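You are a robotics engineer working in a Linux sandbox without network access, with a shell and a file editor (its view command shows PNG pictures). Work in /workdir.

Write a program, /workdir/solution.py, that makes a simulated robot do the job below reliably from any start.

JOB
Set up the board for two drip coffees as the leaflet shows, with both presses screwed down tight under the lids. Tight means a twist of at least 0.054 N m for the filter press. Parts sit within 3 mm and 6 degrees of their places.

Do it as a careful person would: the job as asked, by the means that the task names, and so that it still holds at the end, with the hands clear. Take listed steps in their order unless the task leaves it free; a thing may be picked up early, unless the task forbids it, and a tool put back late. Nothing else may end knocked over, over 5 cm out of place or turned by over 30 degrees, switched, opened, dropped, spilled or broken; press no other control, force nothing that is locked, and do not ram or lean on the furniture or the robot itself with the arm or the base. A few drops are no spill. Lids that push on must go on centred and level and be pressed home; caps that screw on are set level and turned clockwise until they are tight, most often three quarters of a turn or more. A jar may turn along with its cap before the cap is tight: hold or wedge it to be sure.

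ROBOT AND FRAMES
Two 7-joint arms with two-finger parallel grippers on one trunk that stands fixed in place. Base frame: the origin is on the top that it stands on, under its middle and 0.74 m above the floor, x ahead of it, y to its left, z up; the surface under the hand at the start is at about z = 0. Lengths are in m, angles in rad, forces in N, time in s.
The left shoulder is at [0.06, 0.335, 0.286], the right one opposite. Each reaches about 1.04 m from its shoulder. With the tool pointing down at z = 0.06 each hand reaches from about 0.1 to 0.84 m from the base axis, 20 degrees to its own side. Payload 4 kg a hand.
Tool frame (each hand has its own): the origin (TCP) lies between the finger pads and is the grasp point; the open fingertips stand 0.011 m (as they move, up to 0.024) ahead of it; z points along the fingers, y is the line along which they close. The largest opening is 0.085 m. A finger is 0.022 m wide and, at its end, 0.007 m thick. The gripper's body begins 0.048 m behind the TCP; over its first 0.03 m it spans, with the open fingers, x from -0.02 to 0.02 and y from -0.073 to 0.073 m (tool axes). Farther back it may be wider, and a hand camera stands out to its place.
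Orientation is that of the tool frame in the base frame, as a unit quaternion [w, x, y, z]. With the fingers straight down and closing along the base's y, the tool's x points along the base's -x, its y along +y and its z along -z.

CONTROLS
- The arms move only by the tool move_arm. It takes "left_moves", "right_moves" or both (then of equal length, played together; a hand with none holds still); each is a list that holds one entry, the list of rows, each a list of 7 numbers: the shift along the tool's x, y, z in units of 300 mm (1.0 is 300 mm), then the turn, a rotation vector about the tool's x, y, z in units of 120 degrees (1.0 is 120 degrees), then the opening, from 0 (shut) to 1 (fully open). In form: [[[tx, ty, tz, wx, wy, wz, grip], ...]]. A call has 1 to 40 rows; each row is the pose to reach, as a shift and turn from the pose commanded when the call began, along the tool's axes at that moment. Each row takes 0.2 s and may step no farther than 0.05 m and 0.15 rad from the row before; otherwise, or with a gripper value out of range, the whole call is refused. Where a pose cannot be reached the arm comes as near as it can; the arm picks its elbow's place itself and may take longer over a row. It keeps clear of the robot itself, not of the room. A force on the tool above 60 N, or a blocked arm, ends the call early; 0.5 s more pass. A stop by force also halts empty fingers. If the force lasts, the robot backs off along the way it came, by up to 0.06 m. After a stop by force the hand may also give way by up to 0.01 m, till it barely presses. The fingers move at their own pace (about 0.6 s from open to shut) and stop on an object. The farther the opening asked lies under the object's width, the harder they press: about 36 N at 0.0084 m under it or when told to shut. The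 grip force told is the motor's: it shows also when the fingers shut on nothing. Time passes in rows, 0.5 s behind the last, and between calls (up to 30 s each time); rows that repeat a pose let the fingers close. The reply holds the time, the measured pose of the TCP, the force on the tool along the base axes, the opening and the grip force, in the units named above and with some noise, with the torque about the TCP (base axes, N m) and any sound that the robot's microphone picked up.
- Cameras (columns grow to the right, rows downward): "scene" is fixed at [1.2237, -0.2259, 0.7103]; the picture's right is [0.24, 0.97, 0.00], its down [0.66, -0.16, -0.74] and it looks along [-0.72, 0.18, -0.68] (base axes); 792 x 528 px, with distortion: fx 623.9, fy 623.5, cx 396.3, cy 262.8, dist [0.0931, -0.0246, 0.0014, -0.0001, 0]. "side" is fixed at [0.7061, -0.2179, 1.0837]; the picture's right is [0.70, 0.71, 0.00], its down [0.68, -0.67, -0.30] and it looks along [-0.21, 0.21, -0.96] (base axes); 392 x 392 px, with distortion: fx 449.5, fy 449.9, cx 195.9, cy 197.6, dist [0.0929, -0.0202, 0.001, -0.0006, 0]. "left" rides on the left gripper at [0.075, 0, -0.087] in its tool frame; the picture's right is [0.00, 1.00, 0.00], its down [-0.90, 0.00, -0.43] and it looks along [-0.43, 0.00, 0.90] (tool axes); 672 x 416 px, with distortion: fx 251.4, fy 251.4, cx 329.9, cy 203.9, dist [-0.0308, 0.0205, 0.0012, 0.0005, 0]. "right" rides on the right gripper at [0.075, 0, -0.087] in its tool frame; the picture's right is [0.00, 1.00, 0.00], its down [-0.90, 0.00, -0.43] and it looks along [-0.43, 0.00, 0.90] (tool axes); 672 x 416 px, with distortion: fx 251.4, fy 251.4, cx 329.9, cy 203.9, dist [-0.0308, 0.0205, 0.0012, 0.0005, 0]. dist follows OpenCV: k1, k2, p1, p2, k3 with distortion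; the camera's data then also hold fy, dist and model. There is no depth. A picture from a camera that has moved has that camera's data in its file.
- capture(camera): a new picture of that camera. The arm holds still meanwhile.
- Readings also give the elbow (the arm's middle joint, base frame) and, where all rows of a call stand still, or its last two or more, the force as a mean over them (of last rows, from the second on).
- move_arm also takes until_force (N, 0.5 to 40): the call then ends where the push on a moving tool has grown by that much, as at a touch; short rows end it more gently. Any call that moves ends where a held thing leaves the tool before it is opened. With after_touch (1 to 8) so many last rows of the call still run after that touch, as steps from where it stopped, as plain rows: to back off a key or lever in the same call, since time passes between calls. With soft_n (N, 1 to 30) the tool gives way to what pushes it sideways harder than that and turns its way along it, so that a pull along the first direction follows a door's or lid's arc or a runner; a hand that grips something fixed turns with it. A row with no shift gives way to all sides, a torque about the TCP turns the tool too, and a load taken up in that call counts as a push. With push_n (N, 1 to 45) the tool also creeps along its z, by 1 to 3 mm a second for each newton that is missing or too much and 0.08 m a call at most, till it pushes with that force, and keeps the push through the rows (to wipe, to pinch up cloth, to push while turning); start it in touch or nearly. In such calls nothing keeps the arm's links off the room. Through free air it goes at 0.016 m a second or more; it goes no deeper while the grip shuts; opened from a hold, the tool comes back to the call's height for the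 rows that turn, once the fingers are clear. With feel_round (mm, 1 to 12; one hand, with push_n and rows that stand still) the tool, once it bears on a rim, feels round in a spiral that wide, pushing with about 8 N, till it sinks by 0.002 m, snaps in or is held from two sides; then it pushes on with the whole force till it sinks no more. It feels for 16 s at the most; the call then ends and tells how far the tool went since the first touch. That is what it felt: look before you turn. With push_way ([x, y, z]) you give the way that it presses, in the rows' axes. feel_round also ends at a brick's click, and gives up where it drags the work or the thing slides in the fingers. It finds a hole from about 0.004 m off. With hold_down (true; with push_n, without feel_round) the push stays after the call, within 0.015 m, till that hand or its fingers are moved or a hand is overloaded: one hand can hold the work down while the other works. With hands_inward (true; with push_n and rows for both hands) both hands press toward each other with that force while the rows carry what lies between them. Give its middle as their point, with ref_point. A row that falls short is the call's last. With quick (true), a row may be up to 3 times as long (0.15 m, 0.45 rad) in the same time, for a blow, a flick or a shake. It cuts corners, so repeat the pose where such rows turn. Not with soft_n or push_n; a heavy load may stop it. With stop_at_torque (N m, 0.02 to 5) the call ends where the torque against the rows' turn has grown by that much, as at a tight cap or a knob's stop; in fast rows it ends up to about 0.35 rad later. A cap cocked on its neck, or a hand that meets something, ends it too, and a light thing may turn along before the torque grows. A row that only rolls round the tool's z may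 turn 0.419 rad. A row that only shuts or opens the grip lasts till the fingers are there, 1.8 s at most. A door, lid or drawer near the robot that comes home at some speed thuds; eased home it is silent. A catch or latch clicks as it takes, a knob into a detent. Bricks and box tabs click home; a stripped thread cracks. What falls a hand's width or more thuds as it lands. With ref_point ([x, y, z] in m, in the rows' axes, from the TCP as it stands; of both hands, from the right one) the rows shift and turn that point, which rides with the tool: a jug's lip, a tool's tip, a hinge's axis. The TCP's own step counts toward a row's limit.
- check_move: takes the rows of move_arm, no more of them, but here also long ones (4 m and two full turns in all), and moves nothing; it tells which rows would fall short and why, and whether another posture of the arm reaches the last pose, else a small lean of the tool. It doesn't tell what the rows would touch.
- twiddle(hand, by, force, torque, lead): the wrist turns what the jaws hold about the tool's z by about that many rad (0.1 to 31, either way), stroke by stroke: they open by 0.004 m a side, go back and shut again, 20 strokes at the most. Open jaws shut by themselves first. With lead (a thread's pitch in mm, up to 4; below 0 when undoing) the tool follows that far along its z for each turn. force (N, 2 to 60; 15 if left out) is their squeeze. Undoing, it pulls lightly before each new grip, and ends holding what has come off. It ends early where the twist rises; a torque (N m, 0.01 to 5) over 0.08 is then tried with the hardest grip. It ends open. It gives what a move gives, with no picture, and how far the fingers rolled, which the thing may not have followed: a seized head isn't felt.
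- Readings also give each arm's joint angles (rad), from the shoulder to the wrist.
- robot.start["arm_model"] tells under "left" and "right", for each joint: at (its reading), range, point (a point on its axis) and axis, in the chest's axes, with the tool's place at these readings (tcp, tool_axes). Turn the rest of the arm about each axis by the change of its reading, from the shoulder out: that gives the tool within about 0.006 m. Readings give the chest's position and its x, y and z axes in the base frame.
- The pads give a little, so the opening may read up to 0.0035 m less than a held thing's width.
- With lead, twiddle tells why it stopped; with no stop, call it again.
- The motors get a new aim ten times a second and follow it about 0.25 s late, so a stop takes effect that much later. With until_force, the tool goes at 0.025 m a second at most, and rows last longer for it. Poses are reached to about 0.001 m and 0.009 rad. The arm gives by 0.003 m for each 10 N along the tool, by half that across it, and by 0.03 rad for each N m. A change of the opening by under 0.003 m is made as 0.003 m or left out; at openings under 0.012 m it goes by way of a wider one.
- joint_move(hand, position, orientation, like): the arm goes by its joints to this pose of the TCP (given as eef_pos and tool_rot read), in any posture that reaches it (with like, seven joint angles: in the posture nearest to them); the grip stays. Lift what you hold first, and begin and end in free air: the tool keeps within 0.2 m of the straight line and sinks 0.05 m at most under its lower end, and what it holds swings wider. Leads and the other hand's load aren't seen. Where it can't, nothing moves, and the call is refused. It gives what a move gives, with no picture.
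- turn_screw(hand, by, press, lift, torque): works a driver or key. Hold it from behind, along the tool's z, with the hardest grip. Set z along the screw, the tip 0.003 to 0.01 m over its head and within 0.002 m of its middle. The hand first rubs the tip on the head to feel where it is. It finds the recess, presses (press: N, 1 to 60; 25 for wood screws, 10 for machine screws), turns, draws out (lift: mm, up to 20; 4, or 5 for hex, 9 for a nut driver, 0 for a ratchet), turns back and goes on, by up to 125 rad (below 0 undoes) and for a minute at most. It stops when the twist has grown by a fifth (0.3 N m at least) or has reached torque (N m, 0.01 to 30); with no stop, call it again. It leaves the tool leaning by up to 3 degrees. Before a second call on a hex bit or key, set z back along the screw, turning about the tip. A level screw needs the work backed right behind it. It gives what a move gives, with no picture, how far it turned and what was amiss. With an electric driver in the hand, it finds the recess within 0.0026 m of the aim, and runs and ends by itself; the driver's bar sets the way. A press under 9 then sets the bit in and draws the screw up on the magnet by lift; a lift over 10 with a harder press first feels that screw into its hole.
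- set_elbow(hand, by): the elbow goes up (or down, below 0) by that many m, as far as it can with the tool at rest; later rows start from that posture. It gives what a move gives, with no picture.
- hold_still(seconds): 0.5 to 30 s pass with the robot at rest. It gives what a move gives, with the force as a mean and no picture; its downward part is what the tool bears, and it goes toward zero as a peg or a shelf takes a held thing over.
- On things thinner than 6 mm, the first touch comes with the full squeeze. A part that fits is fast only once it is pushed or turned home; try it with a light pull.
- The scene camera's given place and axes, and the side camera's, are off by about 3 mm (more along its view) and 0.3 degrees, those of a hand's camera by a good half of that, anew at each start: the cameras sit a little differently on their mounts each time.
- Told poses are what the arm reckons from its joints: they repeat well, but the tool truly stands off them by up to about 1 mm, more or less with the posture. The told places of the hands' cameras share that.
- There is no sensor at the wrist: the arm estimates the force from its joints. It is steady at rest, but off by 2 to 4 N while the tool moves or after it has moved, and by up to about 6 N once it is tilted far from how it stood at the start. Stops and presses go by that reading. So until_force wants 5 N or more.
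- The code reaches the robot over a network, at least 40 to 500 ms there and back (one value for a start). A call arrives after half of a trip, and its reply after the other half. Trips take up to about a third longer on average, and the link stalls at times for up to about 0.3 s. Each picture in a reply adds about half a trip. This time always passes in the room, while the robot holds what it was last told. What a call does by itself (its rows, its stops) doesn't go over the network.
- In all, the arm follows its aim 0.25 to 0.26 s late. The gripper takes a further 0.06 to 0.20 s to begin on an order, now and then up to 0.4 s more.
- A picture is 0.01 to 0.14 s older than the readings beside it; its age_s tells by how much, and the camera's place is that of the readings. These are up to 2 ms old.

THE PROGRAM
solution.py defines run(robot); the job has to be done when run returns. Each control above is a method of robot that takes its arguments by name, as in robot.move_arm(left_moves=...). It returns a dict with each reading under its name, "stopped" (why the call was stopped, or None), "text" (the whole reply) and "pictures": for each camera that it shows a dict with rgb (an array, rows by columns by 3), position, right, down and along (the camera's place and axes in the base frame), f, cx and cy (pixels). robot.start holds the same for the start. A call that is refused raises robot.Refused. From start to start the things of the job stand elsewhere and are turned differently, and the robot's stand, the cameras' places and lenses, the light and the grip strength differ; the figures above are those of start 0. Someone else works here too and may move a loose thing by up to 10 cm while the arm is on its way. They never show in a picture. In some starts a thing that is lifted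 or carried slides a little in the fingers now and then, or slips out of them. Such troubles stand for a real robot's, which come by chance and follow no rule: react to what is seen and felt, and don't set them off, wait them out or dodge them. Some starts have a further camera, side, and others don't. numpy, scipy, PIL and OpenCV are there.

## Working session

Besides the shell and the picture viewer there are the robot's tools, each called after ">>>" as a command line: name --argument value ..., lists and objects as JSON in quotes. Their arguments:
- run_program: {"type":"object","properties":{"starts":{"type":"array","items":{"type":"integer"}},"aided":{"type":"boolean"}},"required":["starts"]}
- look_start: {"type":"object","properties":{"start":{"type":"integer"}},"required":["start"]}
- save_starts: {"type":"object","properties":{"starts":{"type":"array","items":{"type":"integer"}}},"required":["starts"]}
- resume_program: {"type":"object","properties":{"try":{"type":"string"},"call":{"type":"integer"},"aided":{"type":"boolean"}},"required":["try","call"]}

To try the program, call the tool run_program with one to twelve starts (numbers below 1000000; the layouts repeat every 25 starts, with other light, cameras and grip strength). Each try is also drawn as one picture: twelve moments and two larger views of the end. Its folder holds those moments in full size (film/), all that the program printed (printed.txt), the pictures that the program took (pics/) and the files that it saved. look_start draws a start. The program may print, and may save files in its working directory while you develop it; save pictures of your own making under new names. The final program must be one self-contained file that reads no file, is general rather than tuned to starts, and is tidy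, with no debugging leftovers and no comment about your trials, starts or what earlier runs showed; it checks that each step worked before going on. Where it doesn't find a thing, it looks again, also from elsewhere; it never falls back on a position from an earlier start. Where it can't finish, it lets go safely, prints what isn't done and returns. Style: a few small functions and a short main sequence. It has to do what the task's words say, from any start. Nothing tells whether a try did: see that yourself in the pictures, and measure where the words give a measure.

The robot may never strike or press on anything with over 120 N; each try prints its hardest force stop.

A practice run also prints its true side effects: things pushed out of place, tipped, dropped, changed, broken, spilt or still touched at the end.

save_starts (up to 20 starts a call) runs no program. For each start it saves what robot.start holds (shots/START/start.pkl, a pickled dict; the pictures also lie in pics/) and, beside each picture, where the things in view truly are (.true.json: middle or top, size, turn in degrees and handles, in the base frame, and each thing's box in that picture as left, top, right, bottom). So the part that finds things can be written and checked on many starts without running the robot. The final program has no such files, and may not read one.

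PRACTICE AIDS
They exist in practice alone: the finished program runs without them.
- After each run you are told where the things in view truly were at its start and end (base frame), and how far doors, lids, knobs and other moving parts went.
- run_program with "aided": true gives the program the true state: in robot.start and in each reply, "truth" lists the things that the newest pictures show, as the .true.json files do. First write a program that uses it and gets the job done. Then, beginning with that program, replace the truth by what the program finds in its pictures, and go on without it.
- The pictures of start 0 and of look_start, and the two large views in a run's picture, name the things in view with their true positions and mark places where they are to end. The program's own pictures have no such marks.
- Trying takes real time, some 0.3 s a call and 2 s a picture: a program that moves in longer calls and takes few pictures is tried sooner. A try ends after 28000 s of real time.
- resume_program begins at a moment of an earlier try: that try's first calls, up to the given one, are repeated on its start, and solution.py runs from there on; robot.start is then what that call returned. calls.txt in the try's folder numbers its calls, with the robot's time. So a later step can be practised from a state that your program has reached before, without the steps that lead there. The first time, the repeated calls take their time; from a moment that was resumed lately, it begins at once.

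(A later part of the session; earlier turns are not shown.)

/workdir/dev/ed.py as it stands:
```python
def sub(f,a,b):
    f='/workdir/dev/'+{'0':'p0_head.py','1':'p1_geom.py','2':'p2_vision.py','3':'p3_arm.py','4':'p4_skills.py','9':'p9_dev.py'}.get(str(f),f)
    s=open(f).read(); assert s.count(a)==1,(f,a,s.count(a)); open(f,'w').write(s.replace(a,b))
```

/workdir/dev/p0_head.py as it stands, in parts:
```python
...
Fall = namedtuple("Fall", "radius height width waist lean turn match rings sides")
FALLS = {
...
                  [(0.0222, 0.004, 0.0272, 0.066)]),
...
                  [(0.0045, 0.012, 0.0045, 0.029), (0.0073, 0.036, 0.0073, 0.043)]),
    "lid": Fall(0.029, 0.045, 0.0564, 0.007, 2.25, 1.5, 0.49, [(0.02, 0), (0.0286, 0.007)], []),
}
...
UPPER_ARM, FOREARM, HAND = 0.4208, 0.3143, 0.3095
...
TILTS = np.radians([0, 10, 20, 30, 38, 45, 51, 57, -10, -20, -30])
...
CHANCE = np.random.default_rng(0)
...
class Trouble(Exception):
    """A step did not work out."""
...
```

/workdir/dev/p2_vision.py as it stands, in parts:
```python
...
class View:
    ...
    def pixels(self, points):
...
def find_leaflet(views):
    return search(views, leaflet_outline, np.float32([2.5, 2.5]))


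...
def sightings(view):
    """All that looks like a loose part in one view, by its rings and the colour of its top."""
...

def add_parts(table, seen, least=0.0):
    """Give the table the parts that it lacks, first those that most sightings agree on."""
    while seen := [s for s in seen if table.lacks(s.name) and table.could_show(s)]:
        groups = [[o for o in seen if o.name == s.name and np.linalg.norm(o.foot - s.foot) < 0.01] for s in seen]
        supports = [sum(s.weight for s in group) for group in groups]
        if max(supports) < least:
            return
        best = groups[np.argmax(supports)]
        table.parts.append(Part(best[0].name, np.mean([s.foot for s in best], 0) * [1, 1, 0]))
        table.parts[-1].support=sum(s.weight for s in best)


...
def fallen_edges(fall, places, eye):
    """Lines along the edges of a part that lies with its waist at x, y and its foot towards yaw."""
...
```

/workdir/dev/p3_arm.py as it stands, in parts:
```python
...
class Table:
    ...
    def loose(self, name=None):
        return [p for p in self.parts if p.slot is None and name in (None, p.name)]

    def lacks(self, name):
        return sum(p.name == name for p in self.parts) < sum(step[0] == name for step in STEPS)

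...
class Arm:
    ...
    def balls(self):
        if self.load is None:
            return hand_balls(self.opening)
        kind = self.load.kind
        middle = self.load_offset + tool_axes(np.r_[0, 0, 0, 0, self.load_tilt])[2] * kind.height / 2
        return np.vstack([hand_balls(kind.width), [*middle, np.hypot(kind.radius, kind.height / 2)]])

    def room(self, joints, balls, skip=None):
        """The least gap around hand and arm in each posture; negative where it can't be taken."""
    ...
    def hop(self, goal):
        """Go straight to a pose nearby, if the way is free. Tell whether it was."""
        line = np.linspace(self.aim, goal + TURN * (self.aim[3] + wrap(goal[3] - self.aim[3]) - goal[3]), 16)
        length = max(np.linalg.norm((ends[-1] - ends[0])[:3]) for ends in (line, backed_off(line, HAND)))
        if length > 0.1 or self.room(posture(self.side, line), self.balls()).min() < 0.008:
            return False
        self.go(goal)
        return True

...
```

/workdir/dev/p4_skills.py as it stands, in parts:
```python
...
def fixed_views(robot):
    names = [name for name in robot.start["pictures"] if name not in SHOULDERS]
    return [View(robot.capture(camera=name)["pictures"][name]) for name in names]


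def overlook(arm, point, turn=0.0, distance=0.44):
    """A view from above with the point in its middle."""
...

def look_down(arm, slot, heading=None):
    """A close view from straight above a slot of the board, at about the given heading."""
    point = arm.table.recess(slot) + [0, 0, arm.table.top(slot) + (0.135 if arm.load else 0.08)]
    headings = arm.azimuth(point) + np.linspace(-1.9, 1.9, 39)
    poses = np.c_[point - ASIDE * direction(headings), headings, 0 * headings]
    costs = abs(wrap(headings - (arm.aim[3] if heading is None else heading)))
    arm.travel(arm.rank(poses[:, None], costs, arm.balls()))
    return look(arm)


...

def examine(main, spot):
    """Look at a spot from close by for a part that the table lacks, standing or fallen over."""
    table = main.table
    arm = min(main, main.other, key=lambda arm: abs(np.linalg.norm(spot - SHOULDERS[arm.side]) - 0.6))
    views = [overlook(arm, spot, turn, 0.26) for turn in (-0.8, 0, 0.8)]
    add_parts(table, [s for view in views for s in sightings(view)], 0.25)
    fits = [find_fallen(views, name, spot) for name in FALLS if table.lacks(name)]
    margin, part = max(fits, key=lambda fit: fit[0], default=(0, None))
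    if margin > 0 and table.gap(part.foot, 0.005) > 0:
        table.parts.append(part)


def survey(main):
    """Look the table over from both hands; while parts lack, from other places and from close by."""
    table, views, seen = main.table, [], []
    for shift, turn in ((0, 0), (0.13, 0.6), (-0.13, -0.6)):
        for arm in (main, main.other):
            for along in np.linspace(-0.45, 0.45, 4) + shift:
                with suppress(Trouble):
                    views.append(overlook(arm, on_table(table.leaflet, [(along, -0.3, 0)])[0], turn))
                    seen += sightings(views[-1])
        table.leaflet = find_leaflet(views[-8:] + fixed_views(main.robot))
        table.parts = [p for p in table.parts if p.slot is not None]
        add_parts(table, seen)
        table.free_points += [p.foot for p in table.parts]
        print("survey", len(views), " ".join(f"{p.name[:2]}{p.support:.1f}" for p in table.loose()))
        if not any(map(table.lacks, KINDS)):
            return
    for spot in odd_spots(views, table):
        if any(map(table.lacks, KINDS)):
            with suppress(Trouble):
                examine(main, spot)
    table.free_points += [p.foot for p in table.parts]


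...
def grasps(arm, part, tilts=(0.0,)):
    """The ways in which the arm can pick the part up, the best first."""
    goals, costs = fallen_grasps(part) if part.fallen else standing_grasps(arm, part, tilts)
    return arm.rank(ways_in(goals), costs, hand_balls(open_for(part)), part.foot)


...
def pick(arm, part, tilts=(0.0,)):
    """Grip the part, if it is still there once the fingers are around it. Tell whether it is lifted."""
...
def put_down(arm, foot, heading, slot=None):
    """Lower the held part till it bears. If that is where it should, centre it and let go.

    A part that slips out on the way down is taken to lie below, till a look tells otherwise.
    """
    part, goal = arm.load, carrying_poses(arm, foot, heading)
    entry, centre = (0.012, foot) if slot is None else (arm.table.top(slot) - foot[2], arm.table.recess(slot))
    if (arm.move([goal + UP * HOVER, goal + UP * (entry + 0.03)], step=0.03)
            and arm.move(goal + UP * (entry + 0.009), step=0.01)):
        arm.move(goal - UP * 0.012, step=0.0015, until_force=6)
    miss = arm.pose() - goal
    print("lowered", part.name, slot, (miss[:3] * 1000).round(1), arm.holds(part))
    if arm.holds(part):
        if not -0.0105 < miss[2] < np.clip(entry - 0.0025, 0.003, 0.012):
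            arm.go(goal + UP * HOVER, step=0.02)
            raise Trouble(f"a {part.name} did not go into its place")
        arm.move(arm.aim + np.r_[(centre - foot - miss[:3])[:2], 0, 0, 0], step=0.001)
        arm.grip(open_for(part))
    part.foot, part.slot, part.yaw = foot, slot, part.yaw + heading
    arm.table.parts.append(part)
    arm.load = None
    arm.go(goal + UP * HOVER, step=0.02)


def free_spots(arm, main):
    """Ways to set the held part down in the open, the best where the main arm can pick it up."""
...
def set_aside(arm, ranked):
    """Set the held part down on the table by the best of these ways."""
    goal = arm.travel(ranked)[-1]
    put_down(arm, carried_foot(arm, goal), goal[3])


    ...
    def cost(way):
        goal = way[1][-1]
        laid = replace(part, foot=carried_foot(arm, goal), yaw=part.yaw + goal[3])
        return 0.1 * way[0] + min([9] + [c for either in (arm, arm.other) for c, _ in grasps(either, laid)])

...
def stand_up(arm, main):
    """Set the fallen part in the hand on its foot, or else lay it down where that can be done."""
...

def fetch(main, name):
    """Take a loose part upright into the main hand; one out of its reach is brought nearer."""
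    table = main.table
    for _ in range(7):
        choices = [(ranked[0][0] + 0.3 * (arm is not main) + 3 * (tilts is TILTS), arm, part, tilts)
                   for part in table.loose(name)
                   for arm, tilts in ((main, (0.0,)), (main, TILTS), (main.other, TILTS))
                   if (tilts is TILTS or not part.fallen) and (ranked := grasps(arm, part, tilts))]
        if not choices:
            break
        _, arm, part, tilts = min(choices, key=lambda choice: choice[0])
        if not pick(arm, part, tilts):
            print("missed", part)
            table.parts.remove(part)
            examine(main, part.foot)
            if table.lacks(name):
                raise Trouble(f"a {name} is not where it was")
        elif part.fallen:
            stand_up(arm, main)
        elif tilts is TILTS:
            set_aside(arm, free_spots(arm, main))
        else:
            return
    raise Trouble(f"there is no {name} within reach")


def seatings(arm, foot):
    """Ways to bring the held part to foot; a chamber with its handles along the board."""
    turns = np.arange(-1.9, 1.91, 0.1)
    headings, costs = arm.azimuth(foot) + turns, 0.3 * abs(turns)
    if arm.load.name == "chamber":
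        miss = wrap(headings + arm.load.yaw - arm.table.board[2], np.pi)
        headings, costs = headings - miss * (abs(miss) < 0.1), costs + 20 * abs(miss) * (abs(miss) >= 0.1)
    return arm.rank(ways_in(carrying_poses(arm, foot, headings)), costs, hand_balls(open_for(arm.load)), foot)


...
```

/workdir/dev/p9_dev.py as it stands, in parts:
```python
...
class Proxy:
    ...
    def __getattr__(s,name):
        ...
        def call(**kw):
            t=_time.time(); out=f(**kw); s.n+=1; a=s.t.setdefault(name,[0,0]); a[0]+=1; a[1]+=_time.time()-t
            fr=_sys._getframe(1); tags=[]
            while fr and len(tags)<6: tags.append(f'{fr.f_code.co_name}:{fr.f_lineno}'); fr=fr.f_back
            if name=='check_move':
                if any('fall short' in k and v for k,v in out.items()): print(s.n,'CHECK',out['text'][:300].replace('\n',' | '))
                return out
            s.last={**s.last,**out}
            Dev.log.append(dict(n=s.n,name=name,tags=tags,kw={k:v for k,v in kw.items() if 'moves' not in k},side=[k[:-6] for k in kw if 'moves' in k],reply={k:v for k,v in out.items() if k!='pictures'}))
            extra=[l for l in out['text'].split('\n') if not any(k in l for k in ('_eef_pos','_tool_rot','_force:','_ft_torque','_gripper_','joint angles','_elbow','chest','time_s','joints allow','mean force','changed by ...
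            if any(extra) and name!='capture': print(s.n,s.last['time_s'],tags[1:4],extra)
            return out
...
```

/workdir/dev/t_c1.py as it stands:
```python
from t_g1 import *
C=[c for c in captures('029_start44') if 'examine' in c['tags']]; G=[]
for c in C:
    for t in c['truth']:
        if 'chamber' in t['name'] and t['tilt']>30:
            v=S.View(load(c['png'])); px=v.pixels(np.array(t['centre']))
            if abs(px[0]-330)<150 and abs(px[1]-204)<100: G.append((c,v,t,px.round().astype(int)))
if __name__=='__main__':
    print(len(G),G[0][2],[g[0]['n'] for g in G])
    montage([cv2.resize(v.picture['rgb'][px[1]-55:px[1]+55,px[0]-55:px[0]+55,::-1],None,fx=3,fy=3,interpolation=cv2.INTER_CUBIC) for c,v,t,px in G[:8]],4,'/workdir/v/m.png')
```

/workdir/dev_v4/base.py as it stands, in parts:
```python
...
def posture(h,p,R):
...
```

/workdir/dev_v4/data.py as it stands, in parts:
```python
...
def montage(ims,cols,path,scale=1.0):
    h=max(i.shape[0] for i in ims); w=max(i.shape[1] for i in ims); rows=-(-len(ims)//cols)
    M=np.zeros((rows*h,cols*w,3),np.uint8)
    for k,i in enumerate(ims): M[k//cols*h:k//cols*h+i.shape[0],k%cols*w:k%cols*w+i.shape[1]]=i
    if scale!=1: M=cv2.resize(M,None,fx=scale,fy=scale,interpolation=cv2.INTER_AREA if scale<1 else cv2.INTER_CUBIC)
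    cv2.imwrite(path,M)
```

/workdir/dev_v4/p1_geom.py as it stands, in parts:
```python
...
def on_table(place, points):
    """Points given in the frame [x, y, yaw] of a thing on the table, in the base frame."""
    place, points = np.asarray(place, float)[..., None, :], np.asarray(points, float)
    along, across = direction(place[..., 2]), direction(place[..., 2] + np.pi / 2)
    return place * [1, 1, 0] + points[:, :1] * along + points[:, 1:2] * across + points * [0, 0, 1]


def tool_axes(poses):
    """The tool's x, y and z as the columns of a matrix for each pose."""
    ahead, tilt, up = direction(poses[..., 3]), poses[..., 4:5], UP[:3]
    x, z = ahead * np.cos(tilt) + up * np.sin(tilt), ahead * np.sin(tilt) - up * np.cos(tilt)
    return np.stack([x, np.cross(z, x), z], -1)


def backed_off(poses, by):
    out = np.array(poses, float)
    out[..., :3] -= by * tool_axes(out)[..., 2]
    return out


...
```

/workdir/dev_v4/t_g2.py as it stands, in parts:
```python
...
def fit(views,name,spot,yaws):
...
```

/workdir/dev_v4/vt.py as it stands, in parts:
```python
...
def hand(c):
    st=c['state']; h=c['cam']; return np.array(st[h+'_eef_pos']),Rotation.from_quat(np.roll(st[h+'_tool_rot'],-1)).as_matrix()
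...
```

View /workdir/v/m.png

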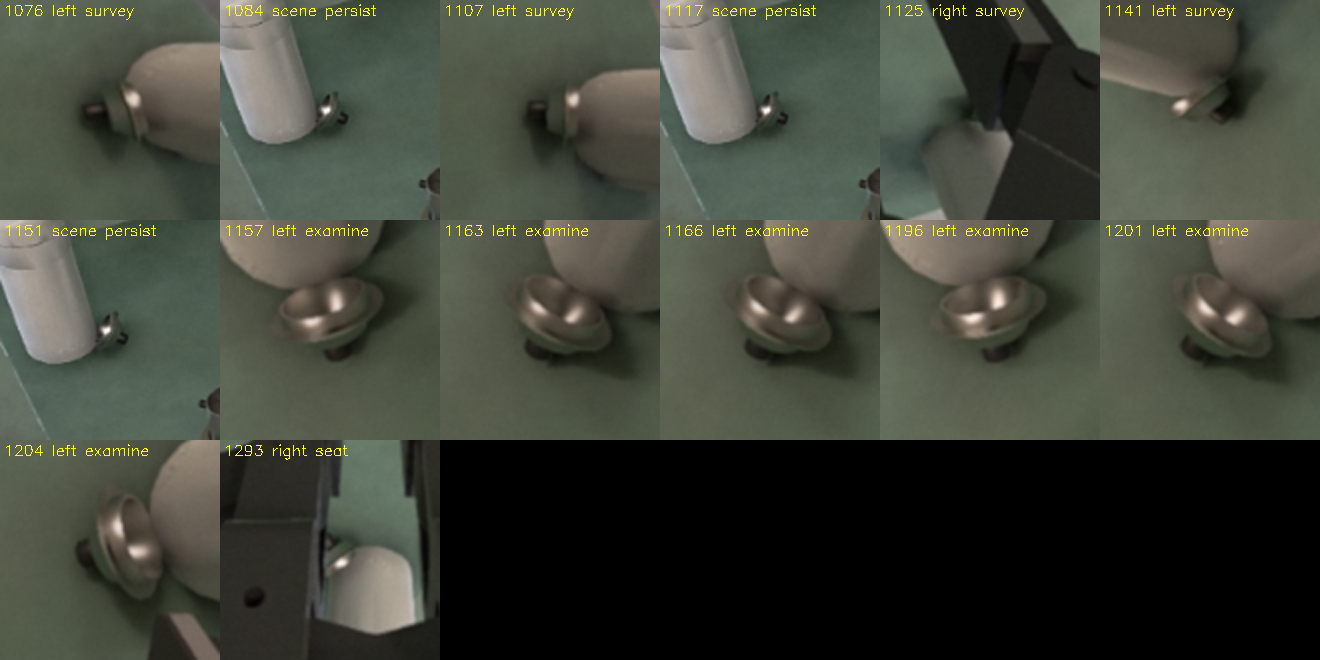

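```bash
cd /workdir/dev; python3 - <<'E'
from ed import sub
sub(0,'1.5, 0.49, [','1.5, 0.46, [')
sub(0,'''    "press": Fall(''','''    "chamber": Fall(0.045, 0.055, 0.051, 0.014, np.pi / 2, 1.1, 0.45, [(0.025, 0), (0.025, 0.055)],
                    [(0.0252, 0.004, 0.0252, 0.034)] + [(0.028, z, 0.033, z) for z in (0.0375, 0.0445)]),
    "press": Fall(''')
sub(3,'''        length = max(np.linalg.norm((ends[-1] - ends[0])[:3]) for ends in (line, backed_off(line, HAND)))
        if length > 0.1 or self.room(posture(self.side, line), self.balls()).min() < 0.008:
''','''        if (np.linalg.norm((goal - self.aim)[:3]) > 0.1 or np.ptp(tool_axes(line)[..., 2], axis=0).max() > 0.15
                or self.room(posture(self.side, line), self.balls()).min() < 0.008):
''')
sub(4,'''def look_down(''','''def overlooks(arm, aims, distance):
    """Views of those points, each given with a turn, that the arm can get to."""
    views = []
    for point, turn in aims:
        with suppress(Trouble):
            views.append(overlook(arm, point, turn, distance))
    return views


def look_down(''')
sub(4,'''    views = [overlook(arm, spot, turn, 0.26) for turn in (-0.8, 0, 0.8)]
''','''    views = overlooks(arm, [(spot, turn) for turn in (-0.8, 0, 0.8)], 0.26)
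''')
sub(4,"for name in FALLS if table.lacks(name)]","for name in FALLS if views and table.lacks(name)]")
sub(4,'''    for shift, turn in ((0, 0), (0.13, 0.6), (-0.13, -0.6)):
        for arm in (main, main.other):
            for along in np.linspace(-0.45, 0.45, 4) + shift:
                with suppress(Trouble):
                    views.append(overlook(arm, on_table(table.leaflet, [(along, -0.3, 0)])[0], turn))
                    seen += sightings(views[-1])
        table.leaflet = find_leaflet(views[-8:] + fixed_views(main.robot))
        table.parts = [p for p in table.parts if p.slot is not None]
        add_parts(table, seen)
''','''    for shift, turn, least in ((0, 0, 0.18), (0.13, 0.6, 0.3), (-0.13, -0.6, 0.42)):
        points = np.linspace((-0.45, -0.3, 0), (0.45, -0.3, 0), 4) + [shift + CHANCE.uniform(-0.02, 0.02), 0, 0]
        aims = [(point, turn) for point in on_table(table.leaflet, points)]
        new = overlooks(main, aims, 0.44) + overlooks(main.other, aims, 0.44)
        views += new
        seen += [sighting for view in new for sighting in sightings(view)]
        table.leaflet = find_leaflet(new + fixed_views(main.robot))
        table.parts = [p for p in table.parts if p.slot is not None]
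        add_parts(table, seen, least)
''')
sub(4,'''            with suppress(Trouble):
                examine(main, spot)
''','''            examine(main, spot)
''')
sub(2,'def add_parts(table, seen, least=0.0):','def add_parts(table, seen, least):')
sub(4,'np.clip(entry - 0.0025, 0.003, 0.012)','np.clip(entry - 0.0025, 0.007, 0.012)')
s=open('p4_skills.py').read()
a=s.index('def fetch('); b=s.index('def seatings(')
s=s[:a]+'''def pickups(main, parts):
    """Which arm can pick up which of these parts at which tilts, each choice with its cost."""
    return [(ranked[0][0] + 0.3 * (arm is not main) + 3 * (tilts is TILTS), arm, part, tilts)
            for part in parts for arm, tilts in ((main, (0.0,)), (main, TILTS), (main.other, TILTS))
            if (tilts is TILTS or not part.fallen) and (ranked := grasps(arm, part, tilts))]


def fetch(main, name):
    """Take a loose part upright into the main hand.

    One that is far off is first brought nearer, a fallen one stood up, a hemmed-in one freed.
    """
    table = main.table
    for _ in range(8):
        wanted = table.loose(name)
        near = [p for p in table.loose() if any(np.linalg.norm(p.foot - w.foot) < 0.11 for w in wanted)]
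        if not (choices := pickups(main, wanted) or pickups(main, near)):
            break
        _, arm, part, tilts = min(choices, key=lambda choice: choice[0])
        if not pick(arm, part, tilts):
            print("missed", part.name, part.foot.round(3), part.fallen)
            table.parts.remove(part)
            examine(main, part.foot)
            if table.lacks(part.name):
                raise Trouble(f"a {part.name} is not where it was")
        elif part.fallen:
            stand_up(arm, main)
        elif tilts is TILTS or part not in wanted:
            set_aside(arm, free_spots(arm, main))
        else:
            return
    raise Trouble(f"there is no {name} within reach")


'''+s[b:]
open('p4_skills.py','w').write(s)
sub(9,"'picture','so far'))]","'picture','so far')) and name!='set_elbow']")
E
cd ..; sh mk.sh; cd dev; cat > t_c2.py <<'E'
from t_c1 import *
from t_g2 import fit
ims=[]
for k in (0,3,6):
    views=[g[1] for g in G[k:k+3]]; spot=np.array(G[0][2]['centre'])*[1,1,0]
    b,sc,m=fit(views,'chamber',spot,np.arange(0,6.28,0.26)); b2,sc2,m2=fit(views,'chamber',spot,b[2]+np.pi+np.array([-.2,0,.2]))
    print(b.round(3),round(sc,2),m.round(2),'flip',round(sc2,2),m2.round(2))
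    for v,g in zip(views,G[k:k+3]):
        px=g[3]; im=cv2.resize(v.picture['rgb'][px[1]-55:px[1]+55,px[0]-55:px[0]+55,::-1],None,fx=3,fy=3,interpolation=cv2.INTER_CUBIC)
        for l in v.pixels(S.fallen_edges(S.FALLS['chamber'],b[None],v.position))[0]:
            for q in l: cv2.circle(im,tuple(((q-px+55+0.5)*3).astype(int).tolist()),1,(0,0,255),-1)
        ims.append(im)
montage(ims[:3],3,'/workdir/v/m.png')
E
python3 t_c2.py; cd ..; FALL="chamber" python3 dev/mock.py 0 3 7 15 18 22 | grep -v survey | cut -c1-200
```

```text
[ 0.147 -0.037  4.411] 0.35 [0.22 0.06 0.54 0.43 0.85 0.73 0.41 0.59] flip 0.13 [-0.   -0.    0.44  0.06  0.49  0.01  0.47  0.  ]
[ 0.146 -0.037  4.41 ] 0.37 [0.24 0.07 0.59 0.47 0.85 0.68 0.6  0.54] flip 0.13 [-0.    0.01  0.5   0.01  0.51  0.    0.48 -0.  ]
[ 0.147 -0.037  4.423] 0.36 [0.28 0.05 0.55 0.48 0.75 0.59 0.69 0.6 ] flip 0.15 [0.04 0.03 0.45 0.06 0.54 0.02 0.5  0.02]
0 sim 1221 calls 1074 9s gl:l10 pl:l0 pl:l-0 ch:r-7 pr:r30 li:r10 {'rroll3.8'} slips 0 done 11 [1440, 1440]
     RELEASE chamber 27 [0.338 0.061 0.024]
3 sim 1170 calls 1039 9s gl:l51 ch:r-25 pr:r0 li:r10 {'lroll3.8'} slips 0 done 11 [1440, 1440]
     RELEASE chamber 27 [ 0.524 -0.036  0.024]
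7 sim 1208 calls 1061 11s ti:r10 ch:r-7 pr:r-0 li:l10 li:l-30 {'lroll3.8'} slips 0 done 11 [1440, 1440]
     RELEASE chamber 28 [0.666 0.221 0.024]
15 sim 1301 calls 1133 13s ti:l-0 gl:l0 pl:l-0 ch:l-0 ch:r-25 pr:l-0 li:l0 li:r-10 {'rroll2.5', 'rroll3.8'} slips 0 done 11 [1440, 1440]
     RELEASE chamber 27 [0.181 0.09  0.024]
18 sim 1392 calls 1160 13s gl:l-0 gl:l-10 pl:l0 ch:r-25 pr:l0 li:l-0 {'rroll3.8'} slips 0 done 11 [1440, 1440]
     RELEASE chamber 27 [0.103 0.194 0.024]
22 sim 1171 calls 1041 9s gl:r10 pl:l0 ch:r-25 pr:r30 li:r38 {'rroll3.8'} slips 0 done 11 [1440, 1440]
     RELEASE chamber 27 [0.19  0.152 0.024]
```

View /workdir/v/m.png

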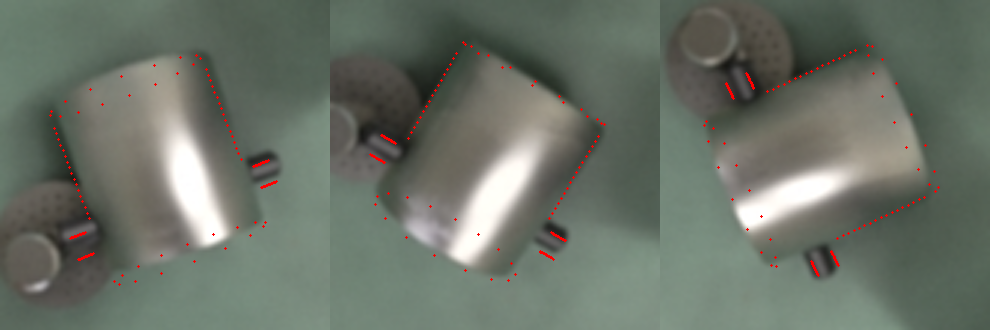

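```bash
cd /workdir; ls; ls dev; wc -l dev/p*.py; cat dev/p0_head.py dev/p1_geom.py
```

```text
dev
dev_v1
dev_v2
dev_v3
dev_v4
full.txt
lay.py
log.pkl
mk.sh
mk_truth.sh
pics
runs
shots
solution.py
start0
v
base.py
data.py
dbg.py
ed.py
ev.py
ev2.py
ev3.py
feas.py
k0.py
lg.py
mock.py
p0_head.py
p1_geom.py
p2_truth.py
p2_vision.py
p3_arm.py
p4_skills.py
p9_dev.py
pf.py
scr.py
slips.py
t_c1.py
t_c2.py
t_cal.py
t_cal2.py
t_f0.py
t_f1.py
t_f10.py
t_f2.py
t_f3.py
t_f4.py
t_f5.py
t_f6.py
t_f7.py
t_f8.py
t_f9.py
t_fall.py
t_fit.py
t_fp.py
t_fp2.py
t_fp3.py
t_g1.py
t_g2.py
t_g3.py
t_g4.py
t_g5.py
t_g6.py
t_h0.py
t_h1.py
t_ih.py
t_mv.py
t_out.py
t_s1.py
t_s2.py
t_slip.py
t_sv.py
t_tone.py
vis.py
vt.py
x1.py
x_head.py
x_topple.py
   95 dev/p0_head.py
  140 dev/p1_geom.py
   37 dev/p2_truth.py
  262 dev/p2_vision.py
  255 dev/p3_arm.py
  519 dev/p4_skills.py
   35 dev/p9_dev.py
   57 dev/pf.py
 1400 total
"""Set up the board for two drip coffees: tin, glasses, plates, chambers, presses, lids.

A pose is [x, y, z, heading, tilt]: the fingers close level and across the heading, the
hand camera stands out along it, and the tool leans from the vertical towards it by tilt.
Lengths are in m and angles in rad.
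"""
from collections import namedtuple
from contextlib import suppress
from dataclasses import dataclass, field, replace
from functools import cached_property

import cv2
import numpy as np
from scipy.optimize import least_squares
from scipy.spatial.transform import Rotation

# width: between the pads; tips: lowest fingertip height over the part's foot; seat: height
# of its foot once assembled; match: least ring score from afar; shade: range of its top's log
# brightness against the table; rings: (radius, height) of the edges that show from above.
Kind = namedtuple("Kind", "radius height width tips seat match shade rings")
KINDS = {
    "tin": Kind(0.024, 0.046, 0.048, 0.026, 0.012, 0.77, (-0.15, 2), [(0.024, 0.046)]),
    "glass": Kind(0.029, 0.072, 0.057, 0.046, 0.012, 0.66, (-0.3, 0.35), [(0.0274, 0.072)]),
    "plate": Kind(0.038, 0.018, 0.058, 0.009, 0.078, 0.63, (-0.4, 2), [(0.0382, 0.008), (0.0278, 0.0175)]),
    "chamber": Kind(0.037, 0.055, 0.051, 0.035, 0.086, 0.75, (-4, -0.55), [(0.0243, 0.055)]),
    "press": Kind(0.022, 0.045, 0.016, 0.035, 0.1075, 0.56, (-0.3, 2), [(0.0222, 0.002), (0.007, 0.045)]),
    "lid": Kind(0.028, 0.033, 0.015, 0.023, 0.136, 0.6, (-1.2, 0.05), [(0.0282, 0.007), (0.007, 0.033)]),
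}
# A part that has fallen over is gripped across the circle at the height waist. lean: of its axis
# from upright; turn: enough of that for it to settle on its foot; rings, sides: its edges.
Fall = namedtuple("Fall", "radius height width waist lean turn match rings sides")
FALLS = {
    "glass": Fall(0.047, 0.058, 0.0545, 0.04, 1.5, 1.35, 0.25, [(0.0217, 0), (0.0212, 0.0087), (0.027, 0.071)],
                  [(0.0222, 0.004, 0.0272, 0.066)]),
    "chamber": Fall(0.045, 0.055, 0.051, 0.014, np.pi / 2, 1.1, 0.45, [(0.025, 0), (0.025, 0.055)],
                    [(0.0252, 0.004, 0.0252, 0.034)] + [(0.028, z, 0.033, z) for z in (0.0375, 0.0445)]),
    "press": Fall(0.045, 0.042, 0.0444, 0.001, 1.885, 1.35, 0.52, [(0.0215, 0.001)],
                  [(0.0045, 0.012, 0.0045, 0.029), (0.0073, 0.036, 0.0073, 0.043)]),
    "lid": Fall(0.029, 0.045, 0.0564, 0.007, 2.25, 1.5, 0.46, [(0.02, 0), (0.0286, 0.007)], []),
}
STEPS = [("tin", 0)] + [(name, slot) for name in list(KINDS)[1:] for slot in (-1, 1)]
BOARD = np.array([0.135, 0.05, 0.02])      # half length, half width, top
PITCH = 0.085                              # from recess to recess
RECESS = [(0.0253, 0)]                     # its edge, as a ring
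LEAFLET = np.array([0.21, 0.097, 0.265])   # half length, half depth, top
SLOPE = np.radians(60)                     # of the leaflet's sheet
HANDLE_AXIS, HANDLE_TOP = 0.041, 0.047     # over the chamber's foot
KNOB_TOP = 0.149                           # of a press that is screwed down
THREAD = 8 * np.pi                         # turn of a press from its first bite to its stop
LEAD = 0.001                               # its way down in one full turn

SHOULDERS = {"left": np.array([0.06, 0.33, 0.286]), "right": np.array([0.06, -0.33, 0.286])}
UPPER_ARM, FOREARM, HAND = 0.4208, 0.3143, 0.3095
SPAN = (0.255, 0.728)                      # from shoulder to wrist
JOINT_LIMITS = np.array([(-2.8, -0.18, 0.28, -2.9, -1.95, -2.95), (2.8, 2.0, 2.5, 2.9, 1.95, 2.95)])
EASY_ROLLS = [1.35, 2.65]                  # of forearm and hand, for poses to work in
JOINT_SENSES = {"left": [-1, 1, 1, 1, 1, 1], "right": [1, 1, 1, -1, 1, -1]}
STIFFNESS = 2000                           # N/m along the tool
FULL_OPENING = 0.085
LENS, SIGHT = np.array([0.075, 0, -0.087]), np.array([-0.43, 0, 0.9])   # hand camera, tool frame
HOVER = 0.09
ASIDE = 0.06                               # the hand draws back so far to look straight down
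PAST_WAIST = 0.008                         # the fingertips reach so far past a fallen part's axis
RIM_GRIP = 0.1675                          # TCP height on a press's knob, fingertips over the rim
TILTS = np.radians([0, 10, 20, 30, 38, 45, 51, 57, -10, -20, -30])
TILT_LIMITS = np.radians([-42, 56])
UP = np.array([0, 0, 1.0, 0, 0])
TURN = np.array([0, 0, 0, 1.0, 0])
# The robot's post, pole and arm columns as upright cylinders: x, y, z, radius, half height.
TRUNK = ([(0, 0, 0, 0.055, 0.09), (0.045, 0, 0, 0.035, 0.09), (-0.06, 0, 0, 0.04, 0.09)]
         + [(0.018 - 0.23 * z, 0, z, 0.024, 0.03) for z in np.arange(0.11, 0.8, 0.06)]
         + [(x, y, 0, 0.06, 0.36) for x, y, _ in SHOULDERS.values()])
CHANCE = np.random.default_rng(0)
Sighting = namedtuple("Sighting", "name foot weight eye")


class Trouble(Exception):
    """A step did not work out."""


@dataclass(eq=False)
class Part:
    name: str
    foot: np.ndarray                       # of a fallen part: the point under its waist
    yaw: float = 0.0                       # of a chamber's handles, or towards a fallen part's foot
    fallen: bool = False
    slot: int = None                       # the recess it is assembled in, if any
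    turned: float = 0.0                    # how far a press has been screwed in
    strained: float = 0.0                  # how far it has taken its chamber along under a hard push

    @property
    def kind(self):
        return (FALLS if self.fallen else KINDS)[self.name]


# ---------------------------------------------------------------- geometry

def wrap(angle, period=2 * np.pi):
    return (angle + period / 2) % period - period / 2


def direction(angle):
    return np.stack([np.cos(angle), np.sin(angle), np.zeros_like(angle)], -1)


def on_table(place, points):
    """Points given in the frame [x, y, yaw] of a thing on the table, in the base frame."""
    place, points = np.asarray(place, float)[..., None, :], np.asarray(points, float)
    along, across = direction(place[..., 2]), direction(place[..., 2] + np.pi / 2)
    return place * [1, 1, 0] + points[:, :1] * along + points[:, 1:2] * across + points * [0, 0, 1]


def tool_axes(poses):
    """The tool's x, y and z as the columns of a matrix for each pose."""
    ahead, tilt, up = direction(poses[..., 3]), poses[..., 4:5], UP[:3]
    x, z = ahead * np.cos(tilt) + up * np.sin(tilt), ahead * np.sin(tilt) - up * np.cos(tilt)
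    return np.stack([x, np.cross(z, x), z], -1)


def backed_off(poses, by):
    out = np.array(poses, float)
    out[..., :3] -= by * tool_axes(out)[..., 2]
    return out


def finger_lead(opening):
    """How far the fingertips stand ahead of the TCP."""
    return np.sqrt(0.057 ** 2 - ((opening - 0.0118) / 2) ** 2) - 0.0327


def to_polar(side, poses):
    """Azimuth, radius and height of the wrist from the shoulder, relative heading, tilt."""
    x, y, z = np.moveaxis(backed_off(poses, HAND)[..., :3] - SHOULDERS[side], -1, 0)
    azimuth = np.arctan2(y, x)
    return np.stack([azimuth, np.hypot(x, y), z, wrap(poses[..., 3] - azimuth), poses[..., 4]], -1)


def from_polar(side, polar):
    azimuth, radius, z, turn, tilt = np.moveaxis(np.asarray(polar, float), -1, 0)
    x, y, shoulder_z = SHOULDERS[side]
    wrist = [x + radius * np.cos(azimuth), y + radius * np.sin(azimuth), shoulder_z + z]
    return backed_off(np.stack(wrist + [azimuth + turn, tilt], -1), -HAND)


def within_span(polar):
    """Polar poses with the radius cut to what the arm spans without leaning backwards."""
    polar = np.array(polar)
    z = polar[:, 2]
    near, far, upright = np.sqrt(np.maximum(
        [(SPAN[0] + 0.001) ** 2 - z ** 2, (SPAN[1] - 0.001) ** 2 - z ** 2, FOREARM ** 2 - (z - 0.415) ** 2], 0))
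    polar[:, 1] = np.clip(polar[:, 1], np.maximum(near, upright - 0.07), far)
    return polar


def detours(ends):
    """Ways between two polar poses, as the height to rise to and poses to pass; plain ones first."""
    for radius in (None, 0.4, 0.3, 0.2):
        for height in (0.18, 0.24, 0.3, 0.36, 0.42):
            level = height + HAND - SHOULDERS["left"][2]
            yield height, [(azimuth, radius, level, turn, 0) for azimuth, _, _, turn, _ in ends if radius]
    for swerve in CHANCE.normal(size=(60, 2, 5)) * [0.3, 0.1, 0.07, 0.4, 0.2]:
        yield 0.14, ends + swerve + UP * 0.15


def posture(side, poses, roll=0.0):
    """Joint angles for poses, with the elbow up and the forearm's roll near the given one.

    The third joint stays at zero and is left out.
    """
    azimuth, radius, z = to_polar(side, poses)[:, :3].T
    cosine = (radius ** 2 + z ** 2 - UPPER_ARM ** 2 - FOREARM ** 2) / (2 * UPPER_ARM * FOREARM)
    elbow = np.arccos(np.clip(cosine, -1, 1))
    shoulder = np.arctan2(radius, z) - np.arctan2(FOREARM * np.sin(elbow), UPPER_ARM + FOREARM * np.cos(elbow))
    forearm = Rotation.from_euler("ZY", np.c_[azimuth, shoulder + elbow])
    wrist = (forearm.inv() * Rotation.from_matrix(tool_axes(poses) * [-1, -1, 1])).as_euler("ZYZ")
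    flipped = abs(wrap(wrist[:, 0] - roll)) > np.pi / 2
    wrist[flipped] = wrap(wrist[flipped] * [1, -1, 1] + [np.pi, 0, np.pi])
    return np.c_[azimuth, shoulder, elbow, wrist]


def limbs(side, joints):
    """Elbow, wrist, TCP and the tool's axes for joint angles."""
    upper_arm = Rotation.from_euler("ZY", joints[:, :2])
    forearm = upper_arm * Rotation.from_euler("Y", joints[:, 2:3])
    axes = (forearm * Rotation.from_euler("ZYZ", joints[:, 3:])).as_matrix() * [-1, -1, 1]
    elbow = SHOULDERS[side] + upper_arm.apply([0, 0, UPPER_ARM])
    wrist = elbow + forearm.apply([0, 0, FOREARM])
    return elbow, wrist, wrist + HAND * axes[:, :, 2], axes


def hand_balls(opening):
    """Balls (x, y, z, radius) in the tool frame that cover fingers, links, body and camera."""
    tip, pad, link = finger_lead(opening), opening / 2 + 0.006, 0.042 + 0.27 * opening
    balls = [(x, s * pad, tip - z, 0.008)
             for s in (-1, 1) for x in (-0.005, 0.005) for z in (0.008, 0.022)]
    balls += [(0, s * (pad + 0.004), tip - 0.04, 0.016) for s in (-1, 1)]
    balls += [(0, s * (link - 0.005), z, 0.021) for s in (-1, 1) for z in (-0.05, -0.075)]
    balls += [(0, 0, -0.075, 0.03), (0.07, 0, -0.1, 0.026), (-0.035, 0, -0.1, 0.028)]
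    balls += [(0.055, y, -0.15, 0.028) for y in (-0.028, 0.028)]
    balls += [(0, 0, z, 0.05) for z in np.linspace(-0.125, -HAND, 4)]
    return np.array(balls)


def arm_balls(side, joints, balls):
    """Centres and radii in the base frame of the hand's balls, followed by the arm's."""
    elbow, wrist, tcp, axes = limbs(side, joints)
    hand = tcp[:, None] + balls[:, :3] @ axes.transpose(0, 2, 1)
    links = [SHOULDERS[side] + t * (elbow - SHOULDERS[side]) for t in (0.55, 0.7, 0.85, 1)]
    links += [elbow + t * (wrist - elbow) for t in (0.25, 0.5, 0.75)]
    return np.hstack([hand, np.stack(links, 1)]), np.r_[balls[:, 3], [0.05] * len(links)]


def faces(place, normals, offsets):
    """The planes of a convex block that stands at [x, y, yaw], as rows of normal and offset."""
    normals = on_table([0, 0, place[2]], normals)
    return np.c_[normals, offsets + normals[:, :2] @ place[:2]]


def grasp_poses(part, foot, headings, tilt, tips):
    """Poses that hold a part standing at foot, with the lowest finger corner at tips."""
    poses = np.stack(np.broadcast_arrays(*foot, headings, tilt), -1).astype(float)
    axes = tool_axes(poses)
    corner = 0.011 * np.clip(poses[..., 4:5] / 0.8, -1, 1)
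    poses[..., :3] += corner * axes[..., 0] - finger_lead(part.kind.width) * axes[..., 2]
    poses[..., 2] += tips + (0.011 - abs(corner[..., 0])) * abs(np.sin(poses[..., 4]))
    return poses


def tip_height(part, headings):
    """A chamber is held above its handles unless they point along the fingers' gap."""
    if part.name != "chamber":
        return np.full(np.shape(headings), part.kind.tips)
    return np.where(abs(wrap(headings - part.yaw, np.pi)) < 0.45, part.kind.tips, HANDLE_TOP)
```

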